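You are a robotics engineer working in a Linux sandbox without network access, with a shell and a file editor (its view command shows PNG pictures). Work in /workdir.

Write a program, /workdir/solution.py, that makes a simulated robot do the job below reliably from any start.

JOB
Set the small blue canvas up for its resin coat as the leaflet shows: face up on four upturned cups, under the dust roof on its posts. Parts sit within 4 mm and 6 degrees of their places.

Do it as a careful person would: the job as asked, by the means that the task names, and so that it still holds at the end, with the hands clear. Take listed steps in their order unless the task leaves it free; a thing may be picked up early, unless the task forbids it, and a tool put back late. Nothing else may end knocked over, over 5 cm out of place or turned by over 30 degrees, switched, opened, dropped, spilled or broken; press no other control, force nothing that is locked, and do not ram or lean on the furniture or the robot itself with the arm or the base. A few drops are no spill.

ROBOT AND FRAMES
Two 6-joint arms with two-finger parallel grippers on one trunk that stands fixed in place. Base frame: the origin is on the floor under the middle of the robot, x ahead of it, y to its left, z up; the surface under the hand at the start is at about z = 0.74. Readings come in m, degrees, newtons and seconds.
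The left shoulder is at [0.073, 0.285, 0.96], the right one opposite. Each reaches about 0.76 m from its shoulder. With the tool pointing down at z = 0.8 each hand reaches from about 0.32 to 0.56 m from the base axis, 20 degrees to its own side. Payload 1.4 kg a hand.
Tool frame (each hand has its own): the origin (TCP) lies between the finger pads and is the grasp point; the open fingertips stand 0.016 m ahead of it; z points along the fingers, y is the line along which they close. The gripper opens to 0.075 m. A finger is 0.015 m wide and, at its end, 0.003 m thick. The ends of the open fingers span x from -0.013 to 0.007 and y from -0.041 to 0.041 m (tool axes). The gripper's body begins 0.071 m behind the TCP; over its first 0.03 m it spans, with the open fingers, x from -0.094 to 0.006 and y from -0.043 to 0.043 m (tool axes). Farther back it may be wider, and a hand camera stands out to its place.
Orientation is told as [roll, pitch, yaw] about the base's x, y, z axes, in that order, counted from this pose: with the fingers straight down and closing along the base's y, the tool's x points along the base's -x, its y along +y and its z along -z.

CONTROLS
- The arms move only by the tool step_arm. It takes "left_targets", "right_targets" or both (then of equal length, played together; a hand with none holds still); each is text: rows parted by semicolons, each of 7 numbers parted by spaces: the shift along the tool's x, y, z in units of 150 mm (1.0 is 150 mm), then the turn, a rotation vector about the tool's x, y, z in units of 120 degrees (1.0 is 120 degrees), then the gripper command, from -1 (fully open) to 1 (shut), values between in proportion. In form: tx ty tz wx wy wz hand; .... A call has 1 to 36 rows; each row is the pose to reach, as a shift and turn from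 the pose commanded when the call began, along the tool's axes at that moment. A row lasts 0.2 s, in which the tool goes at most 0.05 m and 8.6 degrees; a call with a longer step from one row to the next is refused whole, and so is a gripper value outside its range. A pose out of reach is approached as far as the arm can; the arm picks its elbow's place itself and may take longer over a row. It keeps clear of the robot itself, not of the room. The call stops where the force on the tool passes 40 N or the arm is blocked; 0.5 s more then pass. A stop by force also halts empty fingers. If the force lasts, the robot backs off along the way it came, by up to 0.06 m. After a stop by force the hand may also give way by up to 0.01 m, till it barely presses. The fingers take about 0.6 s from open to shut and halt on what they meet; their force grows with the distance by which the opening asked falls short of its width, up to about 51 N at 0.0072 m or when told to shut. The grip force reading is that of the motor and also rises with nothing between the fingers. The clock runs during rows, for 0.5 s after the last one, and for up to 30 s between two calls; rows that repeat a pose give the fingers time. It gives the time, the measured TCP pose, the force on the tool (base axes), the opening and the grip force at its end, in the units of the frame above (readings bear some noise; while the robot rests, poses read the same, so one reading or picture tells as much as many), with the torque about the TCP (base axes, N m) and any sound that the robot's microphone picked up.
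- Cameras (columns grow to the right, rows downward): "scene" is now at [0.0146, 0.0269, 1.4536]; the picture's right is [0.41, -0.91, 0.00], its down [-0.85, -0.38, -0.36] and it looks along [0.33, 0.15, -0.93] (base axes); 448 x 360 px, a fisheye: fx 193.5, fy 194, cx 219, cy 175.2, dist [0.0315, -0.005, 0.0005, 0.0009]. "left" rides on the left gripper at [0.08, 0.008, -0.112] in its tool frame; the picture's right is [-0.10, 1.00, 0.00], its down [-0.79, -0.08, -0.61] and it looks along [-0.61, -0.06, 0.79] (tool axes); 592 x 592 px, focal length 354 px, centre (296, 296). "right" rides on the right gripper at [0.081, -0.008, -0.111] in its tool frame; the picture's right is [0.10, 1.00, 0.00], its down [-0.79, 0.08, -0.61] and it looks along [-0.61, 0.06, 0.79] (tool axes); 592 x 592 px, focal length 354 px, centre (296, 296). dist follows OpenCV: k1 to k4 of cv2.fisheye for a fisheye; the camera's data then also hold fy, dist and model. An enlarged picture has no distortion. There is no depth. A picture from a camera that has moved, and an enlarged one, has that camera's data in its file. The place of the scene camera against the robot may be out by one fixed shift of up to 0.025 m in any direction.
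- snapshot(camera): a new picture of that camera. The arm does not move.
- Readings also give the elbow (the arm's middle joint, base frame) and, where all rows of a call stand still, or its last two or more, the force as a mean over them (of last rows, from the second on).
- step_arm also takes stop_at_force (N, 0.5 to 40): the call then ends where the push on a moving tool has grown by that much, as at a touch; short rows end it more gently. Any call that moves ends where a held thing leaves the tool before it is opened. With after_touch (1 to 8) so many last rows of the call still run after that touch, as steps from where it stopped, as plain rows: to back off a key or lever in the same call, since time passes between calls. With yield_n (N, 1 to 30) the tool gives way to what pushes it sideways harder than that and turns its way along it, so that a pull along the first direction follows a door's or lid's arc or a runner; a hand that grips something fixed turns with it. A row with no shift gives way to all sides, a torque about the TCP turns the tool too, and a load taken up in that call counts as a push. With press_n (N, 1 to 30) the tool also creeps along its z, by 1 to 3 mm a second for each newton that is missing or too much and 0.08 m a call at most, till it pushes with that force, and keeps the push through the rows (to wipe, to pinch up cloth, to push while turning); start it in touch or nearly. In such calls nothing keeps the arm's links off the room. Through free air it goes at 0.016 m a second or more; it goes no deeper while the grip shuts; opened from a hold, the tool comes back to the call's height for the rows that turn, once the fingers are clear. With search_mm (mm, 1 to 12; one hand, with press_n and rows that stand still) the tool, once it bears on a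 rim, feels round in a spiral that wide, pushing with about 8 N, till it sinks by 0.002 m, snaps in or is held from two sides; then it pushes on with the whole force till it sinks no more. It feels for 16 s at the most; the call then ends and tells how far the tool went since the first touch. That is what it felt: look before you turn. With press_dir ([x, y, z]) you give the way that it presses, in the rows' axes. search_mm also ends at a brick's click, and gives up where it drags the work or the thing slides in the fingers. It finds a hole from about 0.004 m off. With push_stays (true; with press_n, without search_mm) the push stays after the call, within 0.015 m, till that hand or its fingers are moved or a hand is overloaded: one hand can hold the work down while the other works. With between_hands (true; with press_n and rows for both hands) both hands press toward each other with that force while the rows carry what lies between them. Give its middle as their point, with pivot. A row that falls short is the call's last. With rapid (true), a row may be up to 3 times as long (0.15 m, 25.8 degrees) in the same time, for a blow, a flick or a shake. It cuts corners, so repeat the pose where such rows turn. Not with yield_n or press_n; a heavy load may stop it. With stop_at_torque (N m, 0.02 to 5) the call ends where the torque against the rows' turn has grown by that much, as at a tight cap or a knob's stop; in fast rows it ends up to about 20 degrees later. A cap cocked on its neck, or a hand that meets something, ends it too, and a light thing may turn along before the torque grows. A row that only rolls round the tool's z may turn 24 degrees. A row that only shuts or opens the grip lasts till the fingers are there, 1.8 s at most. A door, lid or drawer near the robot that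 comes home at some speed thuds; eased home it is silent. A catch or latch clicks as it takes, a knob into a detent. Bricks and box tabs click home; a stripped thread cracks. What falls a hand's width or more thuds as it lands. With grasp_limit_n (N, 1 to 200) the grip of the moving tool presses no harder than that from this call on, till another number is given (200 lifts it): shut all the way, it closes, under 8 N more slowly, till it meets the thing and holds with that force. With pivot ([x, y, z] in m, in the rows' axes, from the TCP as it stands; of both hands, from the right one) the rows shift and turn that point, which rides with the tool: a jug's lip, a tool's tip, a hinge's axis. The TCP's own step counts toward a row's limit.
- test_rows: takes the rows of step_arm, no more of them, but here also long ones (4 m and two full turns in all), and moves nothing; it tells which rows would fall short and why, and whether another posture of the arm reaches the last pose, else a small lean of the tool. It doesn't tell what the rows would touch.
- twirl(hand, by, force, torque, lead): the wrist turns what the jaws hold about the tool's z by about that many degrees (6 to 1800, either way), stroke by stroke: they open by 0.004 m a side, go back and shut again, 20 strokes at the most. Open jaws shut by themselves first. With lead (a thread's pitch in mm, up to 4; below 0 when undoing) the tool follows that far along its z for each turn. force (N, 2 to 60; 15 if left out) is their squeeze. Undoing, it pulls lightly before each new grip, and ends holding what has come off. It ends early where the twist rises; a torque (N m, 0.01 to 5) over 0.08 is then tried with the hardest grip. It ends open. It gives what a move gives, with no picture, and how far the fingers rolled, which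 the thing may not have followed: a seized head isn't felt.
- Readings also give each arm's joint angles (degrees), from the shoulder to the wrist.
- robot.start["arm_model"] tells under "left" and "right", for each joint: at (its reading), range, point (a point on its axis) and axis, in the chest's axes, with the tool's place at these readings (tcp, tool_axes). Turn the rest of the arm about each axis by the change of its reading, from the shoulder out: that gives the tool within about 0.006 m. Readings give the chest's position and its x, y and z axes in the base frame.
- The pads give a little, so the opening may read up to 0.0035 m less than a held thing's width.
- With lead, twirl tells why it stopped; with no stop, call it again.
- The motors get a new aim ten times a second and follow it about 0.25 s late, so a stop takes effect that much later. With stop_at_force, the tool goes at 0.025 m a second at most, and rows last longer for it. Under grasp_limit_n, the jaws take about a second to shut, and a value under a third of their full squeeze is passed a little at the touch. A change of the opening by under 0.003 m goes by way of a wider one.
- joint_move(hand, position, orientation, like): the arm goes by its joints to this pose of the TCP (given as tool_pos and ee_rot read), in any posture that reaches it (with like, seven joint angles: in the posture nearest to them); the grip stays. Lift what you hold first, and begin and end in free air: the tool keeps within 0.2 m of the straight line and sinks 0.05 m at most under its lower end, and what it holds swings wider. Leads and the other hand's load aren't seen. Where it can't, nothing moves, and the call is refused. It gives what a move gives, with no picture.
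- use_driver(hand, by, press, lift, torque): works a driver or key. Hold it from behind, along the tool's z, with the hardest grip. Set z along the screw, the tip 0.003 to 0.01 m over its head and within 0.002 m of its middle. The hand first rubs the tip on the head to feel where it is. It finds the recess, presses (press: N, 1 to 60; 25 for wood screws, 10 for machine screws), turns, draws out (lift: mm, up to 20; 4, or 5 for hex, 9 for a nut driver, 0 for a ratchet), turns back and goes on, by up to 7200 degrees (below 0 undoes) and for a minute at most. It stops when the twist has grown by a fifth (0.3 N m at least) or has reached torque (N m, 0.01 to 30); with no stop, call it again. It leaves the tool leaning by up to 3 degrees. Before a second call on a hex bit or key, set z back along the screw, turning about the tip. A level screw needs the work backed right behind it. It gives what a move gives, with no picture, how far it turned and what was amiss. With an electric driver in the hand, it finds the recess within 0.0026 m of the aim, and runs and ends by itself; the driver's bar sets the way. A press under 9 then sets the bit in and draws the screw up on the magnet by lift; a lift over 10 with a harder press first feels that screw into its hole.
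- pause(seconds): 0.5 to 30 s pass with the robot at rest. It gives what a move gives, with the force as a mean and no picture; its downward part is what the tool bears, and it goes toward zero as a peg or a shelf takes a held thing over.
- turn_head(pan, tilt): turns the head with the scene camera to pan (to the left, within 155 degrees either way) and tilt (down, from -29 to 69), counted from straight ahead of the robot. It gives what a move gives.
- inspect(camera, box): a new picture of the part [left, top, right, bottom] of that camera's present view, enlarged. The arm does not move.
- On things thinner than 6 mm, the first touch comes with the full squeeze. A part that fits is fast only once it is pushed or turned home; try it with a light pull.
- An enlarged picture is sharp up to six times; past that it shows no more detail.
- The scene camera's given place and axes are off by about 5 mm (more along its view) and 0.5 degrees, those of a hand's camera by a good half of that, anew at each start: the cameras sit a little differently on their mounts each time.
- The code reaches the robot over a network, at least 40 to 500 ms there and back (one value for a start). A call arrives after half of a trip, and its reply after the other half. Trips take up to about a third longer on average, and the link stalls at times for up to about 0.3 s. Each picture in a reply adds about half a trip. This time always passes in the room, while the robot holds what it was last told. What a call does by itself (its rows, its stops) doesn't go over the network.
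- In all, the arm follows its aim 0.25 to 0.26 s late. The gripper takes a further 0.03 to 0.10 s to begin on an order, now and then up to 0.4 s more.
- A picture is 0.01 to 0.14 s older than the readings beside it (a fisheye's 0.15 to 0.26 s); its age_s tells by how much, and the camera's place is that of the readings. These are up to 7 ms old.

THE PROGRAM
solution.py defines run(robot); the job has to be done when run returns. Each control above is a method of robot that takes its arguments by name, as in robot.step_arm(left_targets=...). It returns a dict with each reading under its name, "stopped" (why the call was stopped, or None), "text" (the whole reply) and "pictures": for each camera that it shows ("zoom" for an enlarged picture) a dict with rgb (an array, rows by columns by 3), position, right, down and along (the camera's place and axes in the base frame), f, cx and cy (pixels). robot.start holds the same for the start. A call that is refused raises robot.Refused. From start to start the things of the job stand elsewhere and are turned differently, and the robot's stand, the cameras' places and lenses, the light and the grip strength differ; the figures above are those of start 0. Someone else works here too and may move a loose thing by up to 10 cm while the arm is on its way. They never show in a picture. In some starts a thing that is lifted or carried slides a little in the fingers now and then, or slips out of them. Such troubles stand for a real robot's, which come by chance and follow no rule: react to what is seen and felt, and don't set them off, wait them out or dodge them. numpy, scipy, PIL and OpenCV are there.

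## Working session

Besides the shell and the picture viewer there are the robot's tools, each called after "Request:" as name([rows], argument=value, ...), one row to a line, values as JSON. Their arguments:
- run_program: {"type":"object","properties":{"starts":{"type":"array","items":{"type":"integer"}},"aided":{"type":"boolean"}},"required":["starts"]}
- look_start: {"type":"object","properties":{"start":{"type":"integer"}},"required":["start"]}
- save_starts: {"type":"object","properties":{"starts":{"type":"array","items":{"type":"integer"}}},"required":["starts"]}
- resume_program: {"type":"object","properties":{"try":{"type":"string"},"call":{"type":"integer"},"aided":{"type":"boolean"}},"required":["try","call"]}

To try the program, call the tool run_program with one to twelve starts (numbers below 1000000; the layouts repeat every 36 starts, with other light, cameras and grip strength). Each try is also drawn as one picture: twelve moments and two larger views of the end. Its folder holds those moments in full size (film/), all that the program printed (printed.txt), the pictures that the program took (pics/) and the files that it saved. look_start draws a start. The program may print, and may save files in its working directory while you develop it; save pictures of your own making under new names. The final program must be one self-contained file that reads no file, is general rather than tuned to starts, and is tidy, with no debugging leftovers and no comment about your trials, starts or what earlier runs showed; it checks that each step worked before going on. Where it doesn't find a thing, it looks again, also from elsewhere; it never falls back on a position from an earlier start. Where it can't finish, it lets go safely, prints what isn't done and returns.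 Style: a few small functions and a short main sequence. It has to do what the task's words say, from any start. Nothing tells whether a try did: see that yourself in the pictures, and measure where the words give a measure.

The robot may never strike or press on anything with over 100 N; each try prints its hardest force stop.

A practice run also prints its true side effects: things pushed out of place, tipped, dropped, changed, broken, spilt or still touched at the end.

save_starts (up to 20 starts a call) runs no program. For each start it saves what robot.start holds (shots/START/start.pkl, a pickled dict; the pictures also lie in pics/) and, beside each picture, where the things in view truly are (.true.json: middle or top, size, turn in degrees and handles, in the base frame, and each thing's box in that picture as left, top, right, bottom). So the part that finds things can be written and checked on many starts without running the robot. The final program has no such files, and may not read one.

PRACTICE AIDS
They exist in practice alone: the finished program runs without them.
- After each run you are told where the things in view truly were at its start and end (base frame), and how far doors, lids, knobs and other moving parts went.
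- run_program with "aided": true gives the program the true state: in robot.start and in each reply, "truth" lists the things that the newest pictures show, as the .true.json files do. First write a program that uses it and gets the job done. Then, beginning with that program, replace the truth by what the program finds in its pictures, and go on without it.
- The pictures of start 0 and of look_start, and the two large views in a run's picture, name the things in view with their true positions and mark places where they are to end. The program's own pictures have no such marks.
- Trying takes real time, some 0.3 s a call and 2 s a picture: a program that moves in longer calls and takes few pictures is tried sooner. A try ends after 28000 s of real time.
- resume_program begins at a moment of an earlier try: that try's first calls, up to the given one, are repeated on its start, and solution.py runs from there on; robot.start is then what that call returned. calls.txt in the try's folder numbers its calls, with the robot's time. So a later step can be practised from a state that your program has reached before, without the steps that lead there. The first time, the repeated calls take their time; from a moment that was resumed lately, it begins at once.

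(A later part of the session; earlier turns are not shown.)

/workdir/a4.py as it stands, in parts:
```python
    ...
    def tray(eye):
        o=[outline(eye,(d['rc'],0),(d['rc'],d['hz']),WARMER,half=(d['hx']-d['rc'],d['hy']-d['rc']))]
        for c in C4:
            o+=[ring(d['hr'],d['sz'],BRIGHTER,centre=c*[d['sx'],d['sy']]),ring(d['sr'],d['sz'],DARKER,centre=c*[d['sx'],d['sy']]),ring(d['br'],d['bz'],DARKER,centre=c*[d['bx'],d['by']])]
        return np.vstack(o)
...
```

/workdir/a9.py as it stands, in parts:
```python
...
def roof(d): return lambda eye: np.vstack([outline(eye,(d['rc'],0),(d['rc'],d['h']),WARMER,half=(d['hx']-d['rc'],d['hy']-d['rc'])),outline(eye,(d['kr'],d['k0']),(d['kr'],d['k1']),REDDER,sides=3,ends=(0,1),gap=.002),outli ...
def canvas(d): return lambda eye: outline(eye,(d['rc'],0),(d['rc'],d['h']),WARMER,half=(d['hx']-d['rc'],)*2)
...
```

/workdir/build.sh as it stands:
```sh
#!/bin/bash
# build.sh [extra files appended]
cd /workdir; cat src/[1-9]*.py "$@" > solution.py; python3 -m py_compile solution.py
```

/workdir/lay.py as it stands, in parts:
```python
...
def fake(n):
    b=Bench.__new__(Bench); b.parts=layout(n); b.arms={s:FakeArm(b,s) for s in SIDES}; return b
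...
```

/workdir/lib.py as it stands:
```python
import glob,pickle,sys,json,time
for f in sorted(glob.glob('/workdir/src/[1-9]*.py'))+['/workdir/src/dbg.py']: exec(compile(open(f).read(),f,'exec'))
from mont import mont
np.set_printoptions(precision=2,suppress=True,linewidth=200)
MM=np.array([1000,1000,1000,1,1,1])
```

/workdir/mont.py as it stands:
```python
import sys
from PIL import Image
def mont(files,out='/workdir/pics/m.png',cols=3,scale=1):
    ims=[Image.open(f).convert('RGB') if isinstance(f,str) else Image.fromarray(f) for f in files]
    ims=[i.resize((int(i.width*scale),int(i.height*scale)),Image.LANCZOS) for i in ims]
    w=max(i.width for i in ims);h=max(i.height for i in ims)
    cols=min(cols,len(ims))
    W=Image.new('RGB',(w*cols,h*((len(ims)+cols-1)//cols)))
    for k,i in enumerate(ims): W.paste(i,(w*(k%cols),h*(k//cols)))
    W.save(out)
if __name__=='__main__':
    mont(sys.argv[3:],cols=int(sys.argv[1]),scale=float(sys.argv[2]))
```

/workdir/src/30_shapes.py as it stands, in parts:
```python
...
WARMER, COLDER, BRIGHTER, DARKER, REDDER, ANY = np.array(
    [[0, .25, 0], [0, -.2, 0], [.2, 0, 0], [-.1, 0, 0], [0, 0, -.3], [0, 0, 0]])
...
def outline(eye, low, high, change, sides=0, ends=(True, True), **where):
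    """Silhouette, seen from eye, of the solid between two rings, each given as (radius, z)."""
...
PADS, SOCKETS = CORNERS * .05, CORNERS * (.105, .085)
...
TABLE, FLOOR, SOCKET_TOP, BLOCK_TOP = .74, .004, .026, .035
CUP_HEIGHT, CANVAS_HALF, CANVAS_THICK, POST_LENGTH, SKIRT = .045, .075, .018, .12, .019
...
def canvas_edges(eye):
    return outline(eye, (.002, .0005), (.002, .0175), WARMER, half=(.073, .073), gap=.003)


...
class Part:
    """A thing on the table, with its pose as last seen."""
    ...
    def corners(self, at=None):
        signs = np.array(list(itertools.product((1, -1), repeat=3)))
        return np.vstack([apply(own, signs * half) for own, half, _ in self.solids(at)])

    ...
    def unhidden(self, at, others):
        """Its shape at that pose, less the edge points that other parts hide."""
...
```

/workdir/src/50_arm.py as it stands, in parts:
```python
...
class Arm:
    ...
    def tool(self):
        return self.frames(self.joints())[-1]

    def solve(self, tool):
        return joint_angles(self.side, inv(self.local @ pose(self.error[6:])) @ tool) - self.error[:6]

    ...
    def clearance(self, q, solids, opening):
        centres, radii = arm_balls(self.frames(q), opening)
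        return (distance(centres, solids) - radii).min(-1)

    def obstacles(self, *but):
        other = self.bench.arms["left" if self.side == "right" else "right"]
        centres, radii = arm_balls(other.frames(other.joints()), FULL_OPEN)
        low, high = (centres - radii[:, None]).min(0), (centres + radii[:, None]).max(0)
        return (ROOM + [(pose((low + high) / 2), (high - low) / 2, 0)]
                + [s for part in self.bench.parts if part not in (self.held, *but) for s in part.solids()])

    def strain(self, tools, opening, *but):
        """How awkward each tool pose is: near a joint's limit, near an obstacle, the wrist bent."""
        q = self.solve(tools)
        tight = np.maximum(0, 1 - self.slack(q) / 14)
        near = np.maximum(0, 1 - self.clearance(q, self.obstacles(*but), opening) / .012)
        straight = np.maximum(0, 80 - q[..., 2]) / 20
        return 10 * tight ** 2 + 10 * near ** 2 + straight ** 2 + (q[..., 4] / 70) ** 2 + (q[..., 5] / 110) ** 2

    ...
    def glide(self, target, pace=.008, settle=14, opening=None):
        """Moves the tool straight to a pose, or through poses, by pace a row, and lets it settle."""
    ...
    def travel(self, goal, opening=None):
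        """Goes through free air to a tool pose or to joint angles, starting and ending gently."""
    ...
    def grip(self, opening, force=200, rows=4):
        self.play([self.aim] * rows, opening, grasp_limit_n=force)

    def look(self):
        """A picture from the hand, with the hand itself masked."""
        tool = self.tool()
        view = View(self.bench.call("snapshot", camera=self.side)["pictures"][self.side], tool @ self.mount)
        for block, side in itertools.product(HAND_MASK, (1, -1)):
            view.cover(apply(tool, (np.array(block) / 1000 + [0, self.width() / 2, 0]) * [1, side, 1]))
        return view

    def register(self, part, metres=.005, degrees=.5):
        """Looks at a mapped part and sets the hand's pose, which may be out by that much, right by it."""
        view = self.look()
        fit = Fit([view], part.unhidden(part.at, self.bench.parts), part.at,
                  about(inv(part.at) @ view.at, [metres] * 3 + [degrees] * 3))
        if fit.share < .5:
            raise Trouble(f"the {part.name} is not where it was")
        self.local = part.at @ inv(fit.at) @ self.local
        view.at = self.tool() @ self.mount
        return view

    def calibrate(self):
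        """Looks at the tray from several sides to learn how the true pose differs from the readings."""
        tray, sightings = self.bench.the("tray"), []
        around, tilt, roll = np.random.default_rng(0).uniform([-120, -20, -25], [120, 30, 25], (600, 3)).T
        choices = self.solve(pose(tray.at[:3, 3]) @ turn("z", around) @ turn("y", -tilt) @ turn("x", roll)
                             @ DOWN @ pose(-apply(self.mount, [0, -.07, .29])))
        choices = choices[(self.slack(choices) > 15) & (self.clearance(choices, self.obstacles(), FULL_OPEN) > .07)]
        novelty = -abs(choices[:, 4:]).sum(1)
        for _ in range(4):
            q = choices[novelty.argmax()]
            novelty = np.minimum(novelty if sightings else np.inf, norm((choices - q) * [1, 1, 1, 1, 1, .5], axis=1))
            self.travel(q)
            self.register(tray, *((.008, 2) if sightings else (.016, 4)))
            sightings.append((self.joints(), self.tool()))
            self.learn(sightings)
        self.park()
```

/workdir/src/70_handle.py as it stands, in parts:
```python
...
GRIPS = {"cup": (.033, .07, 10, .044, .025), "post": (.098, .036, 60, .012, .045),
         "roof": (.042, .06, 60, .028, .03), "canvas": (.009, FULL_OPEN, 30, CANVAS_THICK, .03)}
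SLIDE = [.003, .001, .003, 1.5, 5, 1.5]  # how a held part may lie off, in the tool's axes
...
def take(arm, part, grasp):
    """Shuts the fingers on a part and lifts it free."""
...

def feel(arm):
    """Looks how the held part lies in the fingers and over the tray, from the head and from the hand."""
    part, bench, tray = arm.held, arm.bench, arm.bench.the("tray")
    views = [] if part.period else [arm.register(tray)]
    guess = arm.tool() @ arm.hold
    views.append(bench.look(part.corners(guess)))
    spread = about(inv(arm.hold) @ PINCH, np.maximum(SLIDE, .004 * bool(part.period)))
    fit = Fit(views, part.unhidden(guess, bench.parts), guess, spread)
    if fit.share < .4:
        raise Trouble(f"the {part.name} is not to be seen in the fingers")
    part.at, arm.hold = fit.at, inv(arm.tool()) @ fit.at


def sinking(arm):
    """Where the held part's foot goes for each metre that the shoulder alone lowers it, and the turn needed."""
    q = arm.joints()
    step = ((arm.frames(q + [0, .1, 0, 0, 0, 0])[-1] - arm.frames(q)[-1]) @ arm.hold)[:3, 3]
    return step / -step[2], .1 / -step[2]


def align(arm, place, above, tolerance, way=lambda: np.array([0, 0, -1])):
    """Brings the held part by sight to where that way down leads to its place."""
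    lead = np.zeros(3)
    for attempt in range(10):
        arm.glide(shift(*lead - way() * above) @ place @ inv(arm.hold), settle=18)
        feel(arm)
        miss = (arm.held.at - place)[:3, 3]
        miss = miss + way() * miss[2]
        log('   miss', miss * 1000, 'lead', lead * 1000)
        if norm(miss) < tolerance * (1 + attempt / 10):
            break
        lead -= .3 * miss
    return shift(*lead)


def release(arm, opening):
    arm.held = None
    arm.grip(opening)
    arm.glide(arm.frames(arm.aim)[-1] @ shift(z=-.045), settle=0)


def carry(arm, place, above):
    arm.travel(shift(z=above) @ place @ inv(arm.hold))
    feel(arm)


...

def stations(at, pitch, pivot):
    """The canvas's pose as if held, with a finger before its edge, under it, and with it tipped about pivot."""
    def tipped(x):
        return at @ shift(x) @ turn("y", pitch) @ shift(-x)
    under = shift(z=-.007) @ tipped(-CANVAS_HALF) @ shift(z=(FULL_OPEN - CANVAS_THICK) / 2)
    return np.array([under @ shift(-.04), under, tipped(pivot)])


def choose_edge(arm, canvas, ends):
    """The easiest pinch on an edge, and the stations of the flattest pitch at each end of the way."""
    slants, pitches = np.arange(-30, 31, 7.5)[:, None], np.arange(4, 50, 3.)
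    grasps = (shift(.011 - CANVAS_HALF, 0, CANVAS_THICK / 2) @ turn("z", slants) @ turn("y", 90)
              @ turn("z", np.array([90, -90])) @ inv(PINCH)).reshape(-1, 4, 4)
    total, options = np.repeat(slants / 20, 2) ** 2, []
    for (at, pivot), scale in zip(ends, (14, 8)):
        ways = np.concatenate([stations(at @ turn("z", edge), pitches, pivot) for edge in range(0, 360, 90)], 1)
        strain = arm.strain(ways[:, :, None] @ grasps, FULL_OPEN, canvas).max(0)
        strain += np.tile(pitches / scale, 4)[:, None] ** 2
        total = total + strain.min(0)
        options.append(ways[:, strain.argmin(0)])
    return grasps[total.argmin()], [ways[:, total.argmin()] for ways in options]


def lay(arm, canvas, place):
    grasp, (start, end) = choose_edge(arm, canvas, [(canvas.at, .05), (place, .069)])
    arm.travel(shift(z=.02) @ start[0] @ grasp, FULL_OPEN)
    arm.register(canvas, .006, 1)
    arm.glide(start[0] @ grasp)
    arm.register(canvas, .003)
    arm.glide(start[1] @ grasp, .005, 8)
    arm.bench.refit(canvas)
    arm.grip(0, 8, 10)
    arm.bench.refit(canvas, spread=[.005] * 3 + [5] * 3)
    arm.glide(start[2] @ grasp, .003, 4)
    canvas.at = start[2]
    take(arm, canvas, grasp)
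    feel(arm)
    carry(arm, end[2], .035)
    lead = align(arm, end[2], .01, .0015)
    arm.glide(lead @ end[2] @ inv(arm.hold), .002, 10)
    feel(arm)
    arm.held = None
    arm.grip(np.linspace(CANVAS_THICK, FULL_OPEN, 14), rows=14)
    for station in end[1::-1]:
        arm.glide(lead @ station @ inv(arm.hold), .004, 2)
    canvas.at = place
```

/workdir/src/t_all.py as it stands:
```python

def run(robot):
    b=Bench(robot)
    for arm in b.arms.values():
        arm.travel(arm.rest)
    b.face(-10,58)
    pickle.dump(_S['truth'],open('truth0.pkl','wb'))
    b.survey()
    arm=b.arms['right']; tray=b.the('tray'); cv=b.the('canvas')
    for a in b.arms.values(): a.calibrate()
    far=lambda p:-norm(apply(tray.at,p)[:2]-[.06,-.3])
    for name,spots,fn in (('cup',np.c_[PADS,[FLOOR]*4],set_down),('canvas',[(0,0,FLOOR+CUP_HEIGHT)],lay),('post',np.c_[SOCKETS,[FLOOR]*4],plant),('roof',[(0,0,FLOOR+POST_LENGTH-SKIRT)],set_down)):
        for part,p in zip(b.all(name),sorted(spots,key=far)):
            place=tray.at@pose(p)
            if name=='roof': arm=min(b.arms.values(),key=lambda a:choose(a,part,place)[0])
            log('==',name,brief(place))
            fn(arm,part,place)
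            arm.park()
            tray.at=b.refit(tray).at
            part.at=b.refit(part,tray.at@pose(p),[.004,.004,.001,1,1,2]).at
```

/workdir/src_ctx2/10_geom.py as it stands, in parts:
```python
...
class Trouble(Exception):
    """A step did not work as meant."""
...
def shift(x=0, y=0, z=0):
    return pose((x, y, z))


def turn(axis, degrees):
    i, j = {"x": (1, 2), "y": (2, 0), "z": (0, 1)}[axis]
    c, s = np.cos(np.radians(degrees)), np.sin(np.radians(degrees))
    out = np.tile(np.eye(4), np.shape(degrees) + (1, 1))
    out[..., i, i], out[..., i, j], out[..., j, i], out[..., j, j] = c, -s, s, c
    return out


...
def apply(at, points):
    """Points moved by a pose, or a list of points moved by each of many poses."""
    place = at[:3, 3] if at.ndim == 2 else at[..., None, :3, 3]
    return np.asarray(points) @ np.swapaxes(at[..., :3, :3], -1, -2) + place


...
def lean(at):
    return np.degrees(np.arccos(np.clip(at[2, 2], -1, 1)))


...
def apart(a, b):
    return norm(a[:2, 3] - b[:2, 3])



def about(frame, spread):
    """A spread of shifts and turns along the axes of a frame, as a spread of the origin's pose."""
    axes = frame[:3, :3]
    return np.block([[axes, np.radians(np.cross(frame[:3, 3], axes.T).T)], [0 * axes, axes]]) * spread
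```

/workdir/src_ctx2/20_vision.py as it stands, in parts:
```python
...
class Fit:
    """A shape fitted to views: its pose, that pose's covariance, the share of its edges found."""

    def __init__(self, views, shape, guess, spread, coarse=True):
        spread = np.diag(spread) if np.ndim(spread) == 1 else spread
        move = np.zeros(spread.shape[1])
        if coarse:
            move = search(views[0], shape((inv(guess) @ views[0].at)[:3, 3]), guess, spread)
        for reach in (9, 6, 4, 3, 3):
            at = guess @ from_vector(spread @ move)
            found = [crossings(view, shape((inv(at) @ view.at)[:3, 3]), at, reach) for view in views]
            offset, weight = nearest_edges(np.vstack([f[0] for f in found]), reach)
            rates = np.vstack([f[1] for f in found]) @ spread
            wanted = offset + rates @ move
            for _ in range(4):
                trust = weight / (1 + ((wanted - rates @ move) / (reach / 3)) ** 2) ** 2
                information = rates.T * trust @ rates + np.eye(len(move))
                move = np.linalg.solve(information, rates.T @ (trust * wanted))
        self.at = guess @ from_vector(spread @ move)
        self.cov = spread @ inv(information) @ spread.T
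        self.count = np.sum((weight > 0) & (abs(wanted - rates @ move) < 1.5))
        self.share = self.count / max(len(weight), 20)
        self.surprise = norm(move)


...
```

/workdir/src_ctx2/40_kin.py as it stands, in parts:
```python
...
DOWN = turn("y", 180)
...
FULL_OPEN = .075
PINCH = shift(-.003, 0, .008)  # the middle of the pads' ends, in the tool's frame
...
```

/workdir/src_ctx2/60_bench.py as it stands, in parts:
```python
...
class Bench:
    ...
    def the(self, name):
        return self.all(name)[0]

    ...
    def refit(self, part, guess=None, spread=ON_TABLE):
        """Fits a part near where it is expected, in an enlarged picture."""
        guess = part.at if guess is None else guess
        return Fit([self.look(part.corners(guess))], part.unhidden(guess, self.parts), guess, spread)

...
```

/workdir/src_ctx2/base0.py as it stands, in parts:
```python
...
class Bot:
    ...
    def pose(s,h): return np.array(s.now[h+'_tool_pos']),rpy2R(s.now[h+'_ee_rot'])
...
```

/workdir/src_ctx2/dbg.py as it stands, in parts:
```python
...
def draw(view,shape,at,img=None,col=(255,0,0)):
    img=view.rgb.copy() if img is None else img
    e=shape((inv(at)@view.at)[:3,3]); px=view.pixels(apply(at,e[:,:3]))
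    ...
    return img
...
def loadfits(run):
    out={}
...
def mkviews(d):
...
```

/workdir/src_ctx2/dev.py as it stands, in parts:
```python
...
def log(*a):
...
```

View /workdir/pics/m.png

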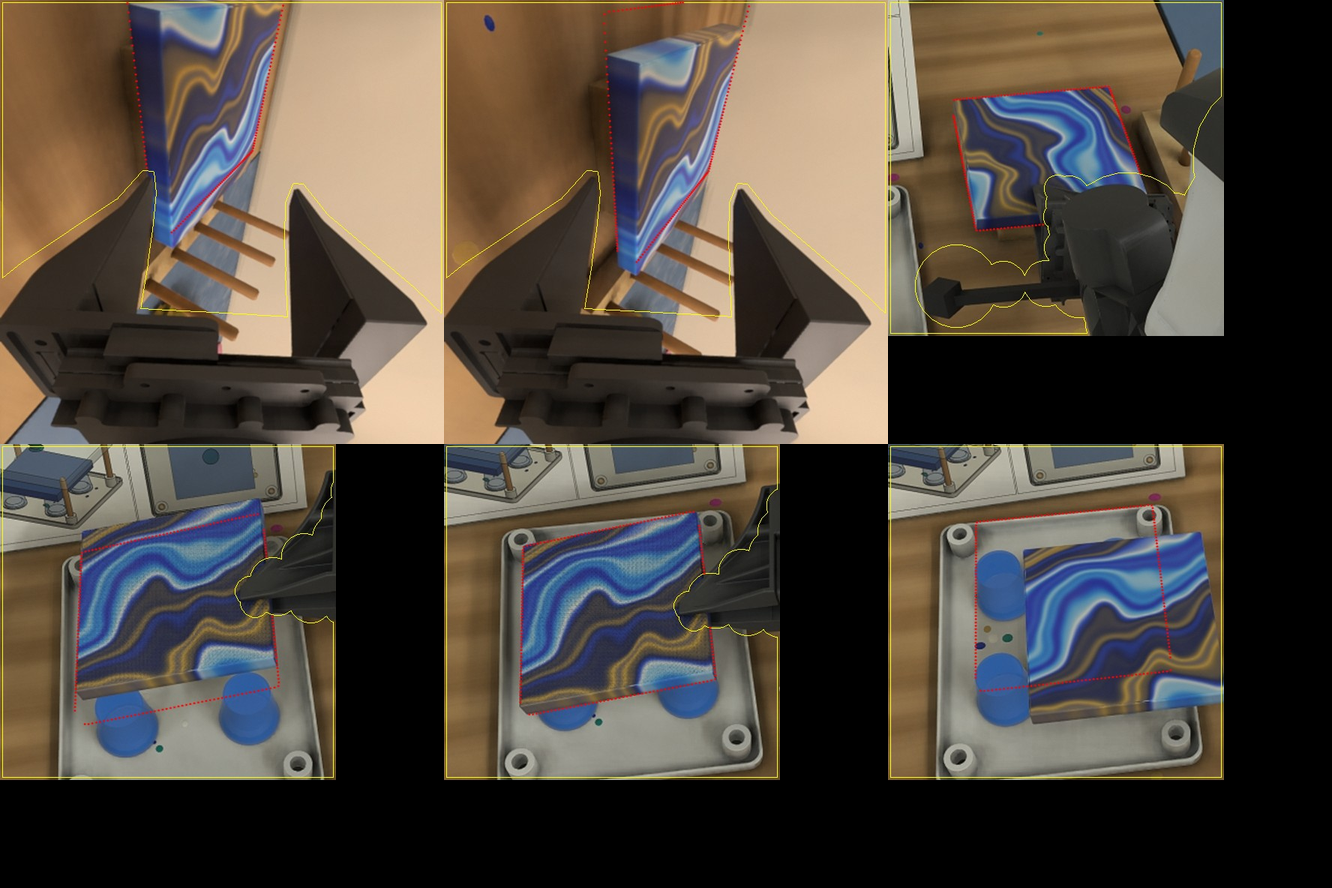

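```bash
cd /workdir && cat > b3.py <<'EOF'
from lay import *
tilts, sides = np.arange(-10, 76, 5)[:, None], np.arange(-180, 180, 6)
def best(arm,part,at,h,opening,lift):
    G=shift(z=h) @ turn("z", sides) @ turn("y", -tilts) @ DOWN @ inv(PINCH)
    s=arm.strain(np.array([at,shift(z=lift)@at])[:,None,None]@G,opening,part).max(0)+(tilts/30)**2
    t,i=np.unravel_index(s.argmin(),s.shape); q=arm.solve(at@G[t,i])
    return f"s{min(s.min(),99):4.1f} t{tilts[t,0]:2d} q3 {q[2]:3.0f} c{arm.clearance(q,arm.obstacles(part),opening)*1000:3.0f}"
for n in range(24):
    b=fake(n); tray=b.the('tray'); cv=b.the('canvas'); R=b.arms['right']; L=b.arms['left']
    b.parts=[p for p in b.parts if p.name!='cup']+[Part('cup',tray.at@shift(*c,FLOOR)) for c in PADS]
    cv.at=tray.at@shift(z=.049)
    far=max(apply(tray.at,np.c_[SOCKETS,[FLOOR]*4]),key=lambda p:norm(p[:2]-[.06,-.3]))
    post=Part('post',pose(far)); roof=b.the('roof'); top=tray.at@shift(z=.105)
    print(f"{n:2d} {norm(far[:2]-[.06,-.3]):.2f}",*[best(R,post,post.at,h,.03,.03)+' |' for h in(.06,.08,.098)],'L',best(L,post,post.at,.07,.03,.03),
       '| roof', min((best(a,roof,top,.042,.06,.03),best(a,roof,roof.at,.042,.06,.03),a.side[0]) for a in ([L,R] if roof.at[1,3]<.1 else [L])))
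EOF
python3 b3.py
```

```text
 0 0.60 s 2.1 t40 q3  71 c 13 | s 2.3 t40 q3  69 c 23 | s 2.3 t45 q3  77 c 35 | L s 0.4 t15 q3  77 c 11 | roof ('s 0.5 t20 q3  82 c 71', 's 0.0 t 0 q3 105 c 34', 'l')
 1 0.56 s 1.5 t35 q3  75 c 12 | s 1.5 t35 q3  75 c 18 | s 1.7 t35 q3  73 c 32 | L s 6.0 t60 q3  53 c 12 | roof ('s 0.5 t20 q3  80 c 71', 's 0.8 t25 q3  75 c 33', 'r')
 2 0.63 s 4.2 t40 q3  52 c 14 | s 3.3 t45 q3  62 c 21 | s 3.2 t50 q3  70 c 25 | L s 0.8 t25 q3  78 c 17 | roof ('s 0.5 t20 q3  83 c 71', 's 0.0 t 0 q3  96 c 34', 'l')
 3 0.64 s 5.4 t40 q3  46 c 10 | s 3.9 t45 q3  58 c 20 | s 3.4 t50 q3  67 c 25 | L s 1.4 t35 q3  78 c 12 | roof ('s 1.8 t40 q3  80 c 71', 's 0.0 t 5 q3  86 c 34', 'l')
 4 0.63 s 3.7 t40 q3  55 c 14 | s 3.1 t45 q3  65 c 21 | s 3.0 t50 q3  73 c 25 | L s 0.3 t15 q3  81 c 11 | roof ('s 0.3 t15 q3  84 c 72', 's 0.0 t 0 q3 110 c 34', 'l')
 5 0.63 s 3.7 t40 q3  56 c 13 | s 3.0 t45 q3  65 c 21 | s 3.0 t50 q3  73 c 25 | L s 1.9 t35 q3  69 c 10 | roof ('s 1.7 t35 q3  74 c 71', 's 0.0 t 0 q3  85 c 34', 'l')
 6 0.66 s 9.7 t55 q3  47 c  5 | s 5.7 t50 q3  58 c  7 | s 4.0 t55 q3  66 c 11 | L s 1.7 t35 q3  72 c 10 | roof ('s 1.7 t35 q3  74 c 71', 's 0.0 t 5 q3  84 c 34', 'l')
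 7 0.67 s19.9 t45 q3  31 c  1 | s 7.2 t50 q3  48 c  7 | s 4.9 t55 q3  58 c 11 | L s 0.4 t15 q3  78 c 11 | roof ('s 0.3 t15 q3  85 c 72', 's 0.0 t 0 q3  94 c 34', 'l')
 8 0.58 s 1.7 t35 q3  71 c 12 | s 1.8 t40 q3  79 c 21 | s 1.9 t40 q3  77 c 34 | L s 2.1 t40 q3  72 c 11 | roof ('s 2.4 t45 q3  76 c 71', 's 0.0 t 0 q3  80 c 34', 'l')
 9 0.64 s 5.8 t40 q3  44 c 14 | s 4.1 t45 q3  56 c 21 | s 3.5 t55 q3  74 c 11 | L s 0.3 t15 q3  83 c 12 | roof ('s 0.3 t15 q3  84 c 72', 's 0.0 t 0 q3  91 c 34', 'l')
10 0.63 s 4.0 t40 q3  53 c 11 | s 3.2 t45 q3  63 c 21 | s 3.1 t50 q3  71 c 25 | L s 1.1 t30 q3  76 c 12 | roof ('s 1.4 t35 q3  79 c 71', 's 0.0 t 5 q3  81 c 34', 'l')
11 0.62 s 3.2 t40 q3  59 c 14 | s 2.8 t45 q3  68 c 21 | s 2.9 t50 q3  75 c 25 | L s 1.8 t35 q3  71 c 10 | roof ('s 1.4 t35 q3  82 c 71', 's 0.0 t 0 q3  87 c 34', 'l')
12 0.57 s 1.5 t35 q3  75 c 16 | s 1.6 t35 q3  74 c 24 | s 1.7 t35 q3  72 c 36 | L s 0.7 t20 q3  74 c 11 | roof ('s 0.8 t25 q3  79 c 71', 's 0.0 t 0 q3 103 c 34', 'l')
13 0.63 s 3.9 t40 q3  54 c 14 | s 3.2 t45 q3  64 c 21 | s 3.1 t50 q3  72 c 25 | L s 0.2 t10 q3  79 c 12 | roof ('s 0.2 t10 q3  81 c 72', 's 0.0 t 0 q3  91 c 34', 'l')
14 0.62 s 3.1 t40 q3  60 c 12 | s 2.7 t45 q3  69 c 21 | s 2.9 t50 q3  76 c 25 | L s 1.5 t35 q3  77 c 12 | roof ('s 1.6 t35 q3  74 c 71', 's 0.0 t 5 q3  82 c 34', 'l')
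15 0.66 s14.5 t45 q3  44 c  1 | s 6.0 t50 q3  56 c  7 | s 4.2 t55 q3  65 c 11 | L s 0.6 t20 q3  76 c 11 | roof ('s 0.5 t20 q3  80 c 71', 's 0.0 t 0 q3  89 c 34', 'l')
16 0.53 s 1.0 t30 q3  80 c 12 | s 1.1 t30 q3  79 c 17 | s 1.1 t30 q3  77 c 31 | L s 7.7 t60 q3  43 c 11 | roof ('s 0.3 t15 q3  82 c 72', 's 0.5 t20 q3  79 c 33', 'r')
17 0.61 s 2.5 t40 q3  66 c 14 | s 2.4 t45 q3  74 c 21 | s 2.5 t45 q3  72 c 37 | L s 0.1 t 5 q3  77 c 11 | roof ('s 0.1 t 5 q3  81 c 72', 's 0.0 t 0 q3 108 c 34', 'l')
18 0.63 s 4.1 t40 q3  53 c 14 | s 3.3 t45 q3  63 c 21 | s 3.1 t50 q3  71 c 25 | L s 0.2 t10 q3  79 c 11 | roof ('s 0.2 t10 q3  80 c 72', 's 0.0 t 0 q3  98 c 34', 'l')
19 0.59 s 2.0 t40 q3  73 c 12 | s 2.1 t40 q3  72 c 21 | s 2.2 t40 q3  70 c 33 | L s 2.1 t40 q3  72 c 11 | roof ('s 2.4 t45 q3  76 c 71', 's 0.3 t15 q3  82 c 34', 'l')
20 0.61 s 2.5 t40 q3  66 c 14 | s 2.4 t45 q3  74 c 21 | s 2.5 t45 q3  72 c 36 | L s 1.4 t30 q3  72 c 10 | roof ('s 1.2 t30 q3  77 c 71', 's 0.0 t 0 q3  98 c 34', 'l')
21 0.58 s 1.8 t35 q3  69 c 16 | s 1.9 t40 q3  77 c 24 | s 1.9 t40 q3  76 c 36 | L s 0.0 t 5 q3  81 c 12 | roof ('s 0.1 t10 q3  83 c 72', 's 0.0 t 0 q3 119 c 34', 'l')
22 0.61 s 2.5 t40 q3  66 c 12 | s 2.4 t45 q3  74 c 20 | s 2.5 t45 q3  73 c 33 | L s 2.2 t40 q3  70 c 11 | roof ('s 2.5 t45 q3  74 c 71', 's 0.0 t 5 q3  80 c 34', 'l')
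23 0.64 s 6.1 t40 q3  43 c 13 | s 4.2 t45 q3  55 c 21 | s 3.6 t55 q3  73 c 11 | L s 1.5 t35 q3  77 c 11 | roof ('s 1.3 t30 q3  75 c 71', 's 0.0 t 0 q3  86 c 34', 'l')
```

```bash
cd /workdir && cat > b4.py <<'EOF'
from lib import *
F=loadfits('019_start2')
print([t for t in F[70]['truth'] if 'canvas' in t['name']][0])
ims=[]
for e in ([0,.25,0],[0,0,0],[.12,.04,-.04],[.12,.1,-.03],[.18,.15,-.03]):
    print(e)
    for n in (5,59,60,61,62,63,64,65,70):
        d=F[n]
        if d['name']!='canvas': continue
        T=[t for t in d['truth'] if 'blue canvas' in t['name']][0]
        v=mkviews(d); sh=lambda eye: outline(eye, (.002, .0005), (.002, .0175), e, half=(.073, .073), gap=.003)
        f=Fit(v,sh,d['guess'],[.008,.008,.008,2,2,3]); 
        print('  ',n,f'{f.share:.2f}',(apply(f.at,[0,0,.009])-T['centre']+[.002,.0125,0])*1000,f'{lean(f.at):.1f}',T['tilt'])
        if n in(61,70) and e[0]==.18: ims.append(draw(v[0],sh,f.at))
mont(ims,cols=2,scale=1.6)
EOF
python3 b4.py
```

```text
{'name': 'small blue canvas', 'centre': [0.422, 0.035, 0.815], 'size': [0.15, 0.15, 0.018], 'yaw': -4.0, 'tilt': 10, 'foot_top_z': [0.792, 0.839]}
[0, 0.25, 0]
   5 0.94 [ 0.91  0.44 -0.91] 0.2 0
   59 0.91 [ 1.15  0.43 -1.14] 0.3 0
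   60 0.92 [ 1.66  0.64 -2.31] 7.6 7
   61 0.86 [ 2.99 -0.16 -3.74] 30.8 30
   62 0.66 [ 4.7  -0.12 -8.19] 10.3 10
   63 0.65 [ 5.44  0.36 -9.49] 8.4 8
   64 0.67 [  6.24   0.79 -10.17] 7.0 7
   65 0.57 [  6.91   0.7  -13.27] 10.7 10
   70 0.60 [  7.4    1.21 -12.18] 10.8 10
[0, 0, 0]
   5 0.98 [ 1.16  0.34 -1.29] 0.3 0
   59 0.95 [ 0.92  0.43 -0.86] 0.3 0
   60 0.93 [-2.73  0.9  -1.53] 4.4 7
   61 0.87 [ 3.29 -0.41 -4.34] 30.7 30
   62 0.91 [ 5.05 -0.28 -8.72] 9.7 10
   63 0.86 [  7.56   1.63 -12.99] 9.8 8
   64 0.93 [  7.7    1.27 -12.46] 7.2 7
   65 0.86 [  5.71   0.05 -10.91] 10.1 10
   70 0.89 [  7.85   1.11 -12.84] 10.0 10
[0.12, 0.04, -0.04]
   5 0.67 [ -5.95 -11.17   7.54] 3.3 0
   59 0.51 [-7.15 -8.04  9.15] 2.1 0
   60 0.49 [-15.26  -7.23   8.15] 1.2 7
   61 0.61 [-1.63 -3.41  1.73] 31.0 30
   62 0.72 [ 4.25 -0.28 -6.75] 10.7 10
   63 0.74 [ 6.09 -0.26 -8.69] 7.1 8
   64 0.72 [ 21.29  -0.34 -12.12] 5.8 7
   65 0.74 [ 4.97  0.06 -9.9 ] 10.4 10
   70 0.73 [  6.15   0.7  -10.23] 9.9 10
[0.12, 0.1, -0.03]
   5 0.67 [ 1.4   1.43 -1.74] 1.0 0
   59 0.66 [ 1.25  1.46 -1.71] 0.7 0
   60 0.67 [ 2.61  1.39 -3.9 ] 7.5 7
   61 0.71 [ 2.8   0.3  -3.69] 30.8 30
   62 0.72 [ 4.81 -0.14 -7.94] 10.4 10
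   63 0.69 [ 6.92 -0.25 -9.67] 6.5 8
   64 0.70 [ 4.77  0.75 -8.19] 7.8 7
   65 0.72 [  5.24   0.16 -10.36] 10.4 10
   70 0.73 [  6.2    0.74 -10.25] 10.1 10
[0.18, 0.15, -0.03]
   5 0.69 [ 4.01 -1.46 -5.67] 1.3 0
   59 0.65 [ 1.36  1.45 -1.87] 0.7 0
   60 0.62 [ 11.79  -4.24 -16.83] 6.1 7
   61 0.70 [ 2.69  0.33 -3.55] 30.8 30
   62 0.72 [ 4.78 -0.14 -7.9 ] 10.4 10
   63 0.69 [ 6.76 -0.27 -9.5 ] 6.5 8
   64 0.69 [ 4.76  0.76 -8.13] 7.9 7
   65 0.72 [  5.2    0.15 -10.27] 10.4 10
   70 0.72 [  6.19   0.73 -10.23] 10.1 10
```

View /workdir/pics/m.png

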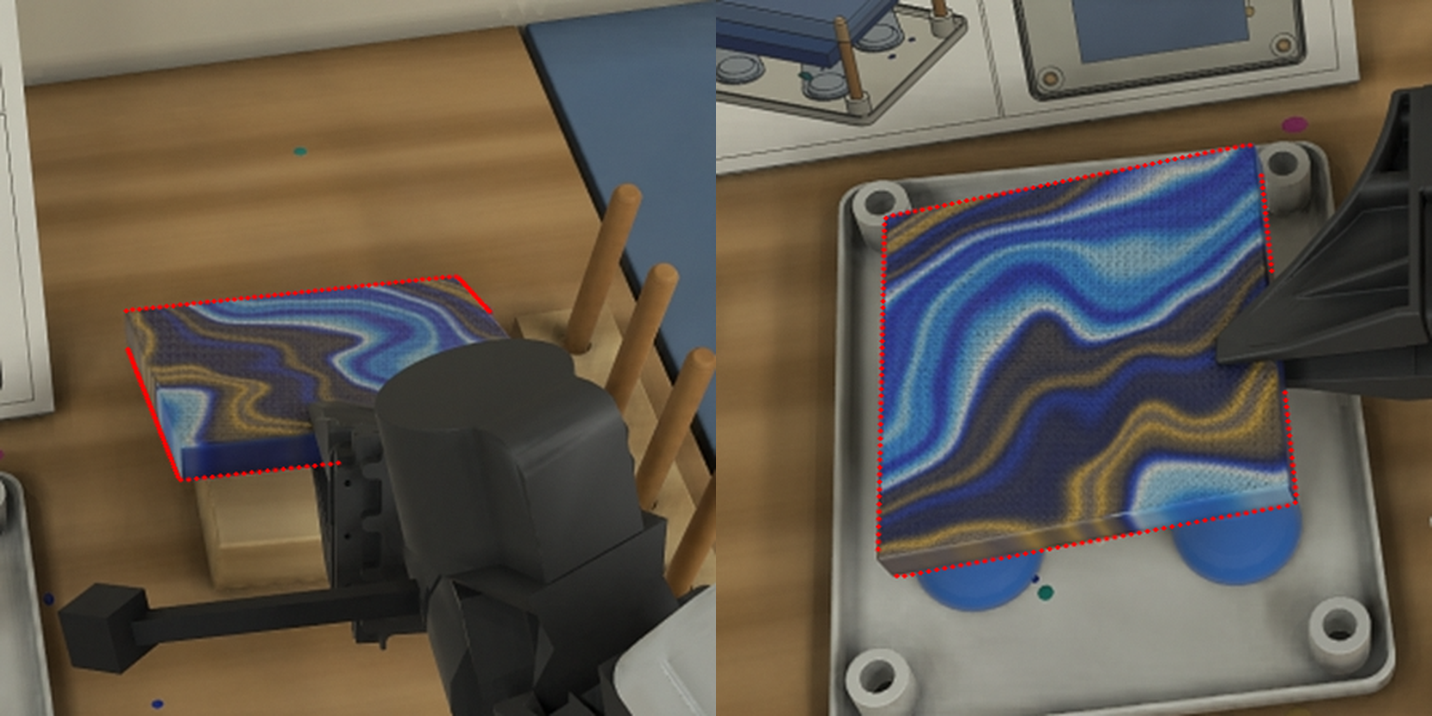

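```bash
cd /workdir && python3 - <<'EOF'
p='src/20_vision.py'; s=open(p).read()
s=s.replace("        self.cov = spread @ inv(information) @ spread.T\n","        self.spread = spread @ inv(np.linalg.cholesky(information)).T\n")
s=s.replace("its pose, that pose's covariance, the share","its pose, that pose's spread, the share")
s=s.replace("        self.share = self.count / max(len(weight), 20)\n        self.surprise = norm(move)\n","        self.share = self.count / max(len(weight), 20)\n        self.hidden = len(weight) < 20\n")
open(p,'w').write(s)
p='src/30_shapes.py'; s=open(p).read()
s=s.replace("    return outline(eye, (.002, .0005), (.002, .0175), WARMER, half=(.073, .073), gap=.003)",
"    return np.vstack([outline(eye, (.002, .0005), (.002, .0175), change, half=(.073, .073), gap=gap)\n                      for change, gap in [(WARMER, .004), (ANY, .006)]])")
open(p,'w').write(s)
p='src/50_arm.py'; s=open(p).read()
old=s[s.index("    def register(self"):s.index("    def calibrate")]
new='''    def register(self, part, metres=.004, degrees=.5, needed=True):
        """Looks at a mapped part and sets the hand's pose, which may be out by that much, right by it."""
        view = self.look()
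        spread = about(inv(part.at) @ view.at, [metres] * 3 + [degrees] * 3)
        fit = Fit([view], part.unhidden(part.at, self.bench.parts), part.at, spread)
        if fit.share > .5:
            self.local, spread = part.at @ inv(fit.at) @ self.local, fit.spread
        elif needed:
            raise Trouble(f"the {part.name} is not where it was")
        view.at = self.tool() @ self.mount
        return view, spread

'''
s=s.replace(old,new); open(p,'w').write(s)

p='src/70_handle.py'; s=open(p).read()
old=s[s.index("def feel"):s.index("def sinking")]
new='''def feel(arm):
    """Looks how the held part lies in the fingers and over the tray, from the hand and from the head."""
    part, bench, tray = arm.held, arm.bench, arm.bench.the("tray")
    view, doubt = arm.register(tray, needed=False)
    guess, spread = arm.tool() @ arm.hold, about(inv(arm.hold) @ PINCH, SLIDE)
    if part.name != "canvas":
        near = Fit([view], part.unhidden(guess, bench.parts), guess, spread)
        if near.share < .4:
            raise Trouble(f"the {part.name} is not to be seen in the fingers")
        guess, spread = near.at, near.spread
    spread = np.c_[spread, about(inv(guess) @ tray.at, 1) @ doubt]
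    if part.period:
        spread = about(inv(arm.hold) @ PINCH @ inv(pose(axes=arm.tool()[:3, :3])), [.005, .005, .0002, .7, .7, 4])
    fit = Fit([bench.look(part.corners(guess))], part.unhidden(guess, bench.parts), guess, spread)
    part.at = fit.at if fit.share > .45 else guess
    arm.hold = inv(arm.tool()) @ part.at


'''
s=s.replace(old,new)
old=s[s.index("def align"):s.index("def release")]
new='''def align(arm, place, above, tolerance, way=lambda: np.array([0, 0, -1])):
    """Brings the held part by sight to where that way down leads to its place."""
    lead = np.zeros(3)
    for attempt in range(10):
        arm.glide(shift(*lead - way() * above) @ place @ inv(arm.hold), settle=18)
        feel(arm)
        offset = (arm.held.at - place)[:3, 3]
        miss = offset + way() * offset[2]
        log('   miss', miss * 1000, 'h', offset[2] * 1000, 'lead', lead * 1000)
        if norm(miss) < tolerance * (1 + attempt / 10) and abs(offset[2] - above) < .005:
            break
        lead -= .3 * miss + .6 * way() * (above - offset[2])
    return shift(*lead[:2], lead[2] + above - offset[2])


'''
s=s.replace(old,new)
old=s[s.index("def stations"):s.index("def choose_edge")]
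new='''def stations(at, pitch, pivot, room):
    """The canvas's pose as if held, with a finger before its edge, under it, and with it tipped about pivot."""
    def tipped(x):
        return at @ shift(x) @ turn("y", pitch) @ shift(-x)
    under = shift(z=-room) @ tipped(-CANVAS_HALF) @ shift(z=(FULL_OPEN - CANVAS_THICK) / 2)
    return np.array([under @ shift(-.04), under, tipped(pivot)])


'''
s=s.replace(old,new)
s=s.replace("for (at, pivot), scale in","for (at, *support), scale in").replace("pitches, pivot) for edge","pitches, *support) for edge")
s=s[:s.index("def lay")]+'''def lay(arm, canvas, place):
    bench = arm.bench
    grasp, (start, end) = choose_edge(arm, canvas, [(canvas.at, .05, .007), (place, .069, .013)])
    arm.travel(shift(z=.02) @ start[0] @ grasp, FULL_OPEN)
    fit = bench.refit(canvas)
    if fit.share < .5 or apart(fit.at, canvas.at) > .003:
        raise Trouble("the canvas is not where it was")
    arm.glide(start[0] @ grasp, settle=6)
    arm.glide(start[1] @ grasp, .005, 10)
    arm.grip(0, 8, 10)
    arm.glide(start[2] @ grasp, .003, 4)
    canvas.at = start[2]
    take(arm, canvas, grasp)
    carry(arm, end[2], .035)
    lead = align(arm, end[2], .012, .002)
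    for attempt in range(4):
        arm.glide(lead @ end[2] @ inv(arm.hold), .002, 10)
        bench.refit(canvas)
        arm.held = None
        arm.grip(np.linspace(CANVAS_THICK, FULL_OPEN, 14), rows=14)
        arm.glide(lead @ end[1] @ inv(arm.hold), .003, 6)
        canvas.at = bench.refit(canvas, place).at
        if apart(canvas.at, place) < .002 or attempt == 3:
            break
        arm.glide(lead @ end[2] @ inv(arm.hold), .003, 10)
        arm.grip(0, 8, 10)
        lead = place @ inv(canvas.at) @ lead
        arm.glide(shift(z=.006) @ lead @ end[2] @ inv(arm.hold), .002, 4)
    arm.glide(lead @ end[0] @ inv(arm.hold), .004, 2)
'''
s=s.replace('"canvas": (.009, FULL_OPEN, 30,','"canvas": (.009, FULL_OPEN, 20,')
open(p,'w').write(s)
EOF
./build.sh src/t_all.py src/dev.py
```

```text
(no output)
```

Request:
run_program(starts=[2], aided=true)

```text
start 2: the program crashed; ended at 311 s after 138 calls; force stops 0; side effects: coat canvas is still touched; picture: runs/020_start2/film.png
truly, at the start (base frame, m): drip tray middle [0.429, 0.034, 0.753], turned -3.0 degrees; riser cup middle [0.31, -0.139, 0.762], turned -91.0 degrees; riser cup middle [0.306, -0.259, 0.762], turned -1.0 degrees; riser cup middle [0.336, -0.333, 0.762], turned -14.0 degrees; riser cup middle [0.384, -0.177, 0.762], turned -114.0 degrees; small blue canvas middle [0.521, -0.204, 0.784], turned -93.0 degrees; roof post middle [0.431, -0.337, 0.804], turned -90.0 degrees; roof post middle [0.475, -0.336, 0.804], turned -90.0 degrees; roof post middle [0.519, -0.336, 0.804], turned -90.0 degrees; roof post middle [0.563, -0.336, 0.804], turned -90.0 degrees; dust roof middle [0.422, 0.317, 0.766], turned 167.0 degrees; yellow t-shirt middle [0.443, -0.581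, 0.766], its own corners (two of the hem, then the upper outer ends) [[0.461, -0.589, 0.741], [0.427, -0.531, 0.741], [0.405, -0.494, 0.745], [0.509, -0.654, 0.741]], the middle of its top edge [0.442, -0.466, 0.741], 24% lying open; canvas block middle [0.521, -0.204, 0.757], turned -93.0 degrees; post holder middle [0.497, -0.336, 0.753], turned -90.0 degrees; coating leaflet middle [0.677, 0.111, 0.873], turned -90.0 degrees
truly, at the end (base frame, m): drip tray middle [0.428, 0.034, 0.753], turned -3.0 degrees; riser cup middle [0.381, 0.088, 0.766], turned -76.0 degrees; riser cup middle [0.374, -0.014, 0.766], turned 34.0 degrees; riser cup middle [0.475, -0.018, 0.766], turned -99.0 degrees; small blue canvas middle [0.539, -0.202, 0.793], turned -93.0 degrees; roof post middle [0.431, -0.337, 0.804], turned -90.0 degrees; roof post middle [0.475, -0.336, 0.804], turned -90.0 degrees; roof post middle [0.519, -0.336, 0.804], turned -90.0 degrees; roof post middle [0.563, -0.336, 0.804], turned -90.0 degrees; dust roof middle [0.422, 0.317, 0.766], turned 167.0 degrees; canvas block middle [0.523, -0.204, 0.757], turned -93.0 degrees; post holder middle [0.497, -0.336, 0.753], turned -90.0 degrees; coating leaflet middle [0.677, 0.111, 0.873], turned -90.0 degrees; yellow t-shirt middle [0.443, -0.581, 0.766], its own corners (two of the hem, then the upper outer ends) [[0.461, -0.589, 0.741], [0.427, -0.531, 0.741], [0.405, -0.494, 0.745], [0.509, -0.654, 0.741]], the middle of its top edge [0.442, -0.466, 0.741], 24% lying open; red tape gun middle [0.445, 0.589, 0.769], turned 10.0 degrees
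truly, parts that move: brown carton right bottom flap turns from 90 (shut) to 0 (open) degrees: -0 at the start, -0 to -0 on the way, -0 at the end
Traceback (most recent call last):
  File "solution.py", line 989, in run
    fn(arm,part,place)
    ~~^^^^^^^^^^^^^^^^
  File "solution.py", line 954, in lay
    arm.glide(start[2] @ grasp, .003, 4)
    ~~~~~~~~~^^^^^^^^^^^^^^^^^^^^^^^^^^^
  File "solution.py", line 581, in glide
    self.play(path + np.outer(fade * (-1) ** np.arange(len(path)), SHAKE), opening)
    ~~~~~~~~~^^^^^^^^^^^^^^^^^^^^^^^^^^^^^^^^^^^^^^^^^^^^^^^^^^^^^^^^^^^^^^^^^^^^^^
  File "solution.py", line 1051, in _play
    try: _play0(self, path, *a, **k)
         ~~~~~~^^^^^^^^^^^^^^^^^^^^^
  File "solution.py", line 556, in play
    raise Trouble(f"the {self.side} arm stopped: {reply['stopped']}")
<run_path>.Trouble: the right arm stopped: stopped in row 4 (right hand): the held thing left the tool; the commanded pose is now the measured one
```

```bash
cd /workdir && sed -n '/== canvas/,$p' runs/020_start2/log.txt | grep -v 'pick/\|take/\|park/\|enter/play\|plant/enter'| cut -c1-150 | head -120
```

```text
[132 290s] == canvas [425.8  21.9 789.1] yaw -3.0 lean 0.0
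[133 296s]  lay/travel r n20 [ 428.6 -208.9  833.8] lag [-1.7 -2.1 -4.3] q [  22   23  159  -59  -28 -101] w 75.0 g 0.1 F [-2.6, -1.9, 1.9]
[134 296s]   fit78 lay/refit canvas sh 0.95 n 181 [ 519.7 -215.9  774.5] yaw 86.7 lean 0.1 d [ 0.1 -0.1 -0.2] T [521, -204, 775] -93.0 0
[135 299s]  lay/glide r n9 [ 430.3 -207.1  817.6] lag [-0.  -0.3 -0.5] q [  23   30  158  -66  -29 -102] w 75.0 g 0.1 F [0.0, -1.1, -0.2]
[136 304s]  lay/glide r n19 [ 465.3 -209.3  797.3] lag [-0.3 -0.5 -1.9] q [  20   38  150  -67  -26 -100] w 75.0 g 0.0 F [-0.8, -1.5, 1.0]
[137 310s]  lay/grip r n10 [ 467.5 -208.6  800.6] lag [1.9 0.2 1.3] q [  20   38  150  -67  -26 -100] w 23.8 g 5.6 F [-0.4, 0.3, 0.0]
[138 311s] STOPPED step_arm stopped in row 4 (right hand): the held thing left the tool; the commanded pose is now the measured one
[138 311s] TROUBLE the right arm stopped: stopped in row 4 (right hand): the held thing left the tool; the commanded pose is now the measured one
[138 311s]  lay/glide r n18 [ 468.8 -207.5  810.9] lag [0. 0. 0.] q [  20   36  150  -66  -26 -100] w 19.8 g 6.2 F [1.1, 0.3, 0.7]
```

```bash
cd /workdir && python3 - <<'EOF'
p='src/70_handle.py'; s=open(p).read()
old=s[s.index("def stations"):s.index("def choose_edge")]
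new='''def poised(at, pivot, pitch, tipped, opening=FULL_OPEN):
    """The canvas's pose as if held, while the lower finger of a pitched hand bears it tipped about pivot."""
    def hinge(x, degrees):
        return shift(x) @ turn("y", degrees) @ shift(-x)
    return at @ hinge(pivot, tipped) @ hinge(-CANVAS_HALF, pitch - tipped) @ shift(z=(opening - CANVAS_THICK) / 2)


def stations(at, pivot, pitch):
    """These poses with the finger before the edge, under it, and shut on it."""
    under = poised(at, pivot, pitch, -4.5)
    return np.array([under @ shift(-.04), under, poised(at, pivot, pitch, pitch, CANVAS_THICK)])


'''
s=s.replace(old,new)
old=s[s.index("def choose_edge"):s.index("    carry(arm, end[2]")]
new='''def choose_edge(arm, canvas, ends):
    """The easiest pinch on an edge and, at each end of the way, the side to come from and the flattest pitch."""
    slants, pitches = np.arange(-30, 31, 7.5)[:, None], np.arange(4, 50, 3.)
    grasps = (shift(.011 - CANVAS_HALF, 0, CANVAS_THICK / 2) @ turn("z", slants) @ turn("y", 90)
              @ turn("z", np.array([90, -90])) @ inv(PINCH)).reshape(-1, 4, 4)
    total, best = np.repeat(slants / 20, 2) ** 2, []
    for (at, pivot), scale in zip(ends, (14, 8)):
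        ways = [(at @ turn("z", edge), pivot, pitch) for edge in range(0, 360, 90) for pitch in pitches]
        strain = np.array([arm.strain(stations(*way)[:, None] @ grasps, FULL_OPEN, canvas).max(0)
                           + (way[2] / scale) ** 2 for way in ways])
        total = total + strain.min(0)
        best.append([ways[i] for i in strain.argmin(0)])
    return grasps[total.argmin()], [ways[total.argmin()] for ways in best]


def pick_by_edge(arm, canvas, grasp, way):
    """Slips a finger under the canvas's edge and tips it up while the fingers shut."""
    before, under, shut = stations(*way)
    arm.travel(shift(z=.02) @ before @ grasp, FULL_OPEN)
    fit = arm.bench.refit(canvas)
    if fit.share < .5 or apart(fit.at, canvas.at) > .003:
        raise Trouble("the canvas is not where it was")
    arm.glide(before @ grasp, settle=6)
    arm.glide(under @ grasp, .005, 10)
    tipped = np.linspace(-4, way[2], 26)
    askew = np.radians(way[2] - tipped)
    snug = (CANVAS_THICK + .019 * np.sin(askew)) / np.cos(askew) - .004
    openings = snug + (FULL_OPEN - snug) * np.clip(1 - np.arange(26) / 10, 0, 1)
    arm.glide(np.array([poised(*way, *row) for row in zip(tipped, openings)]) @ grasp, settle=4, opening=openings)
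    canvas.at = shut
    take(arm, canvas, grasp)


def lay(arm, canvas, place):
    bench = arm.bench
    grasp, (source, target) = choose_edge(arm, canvas, [(canvas.at, .05), (place, .069)])
    pick_by_edge(arm, canvas, grasp, source)
    end = stations(*target)
'''
s=s.replace(old,new)
open(p,'w').write(s)
EOF
./build.sh src/t_all.py src/dev.py; cat > lg.sh <<'EOF'
#!/bin/bash
# lg.sh run from-pattern [exclude]
sed -n "/$2/,\$p" /workdir/runs/$1/log.txt | grep -v "${3:-pick/\|take/\|park/\|plant/enter\|release/}" | sed 's/  */ /g' | cut -c1-140
EOF
chmod +x lg.sh
```

```text
(no output)
```

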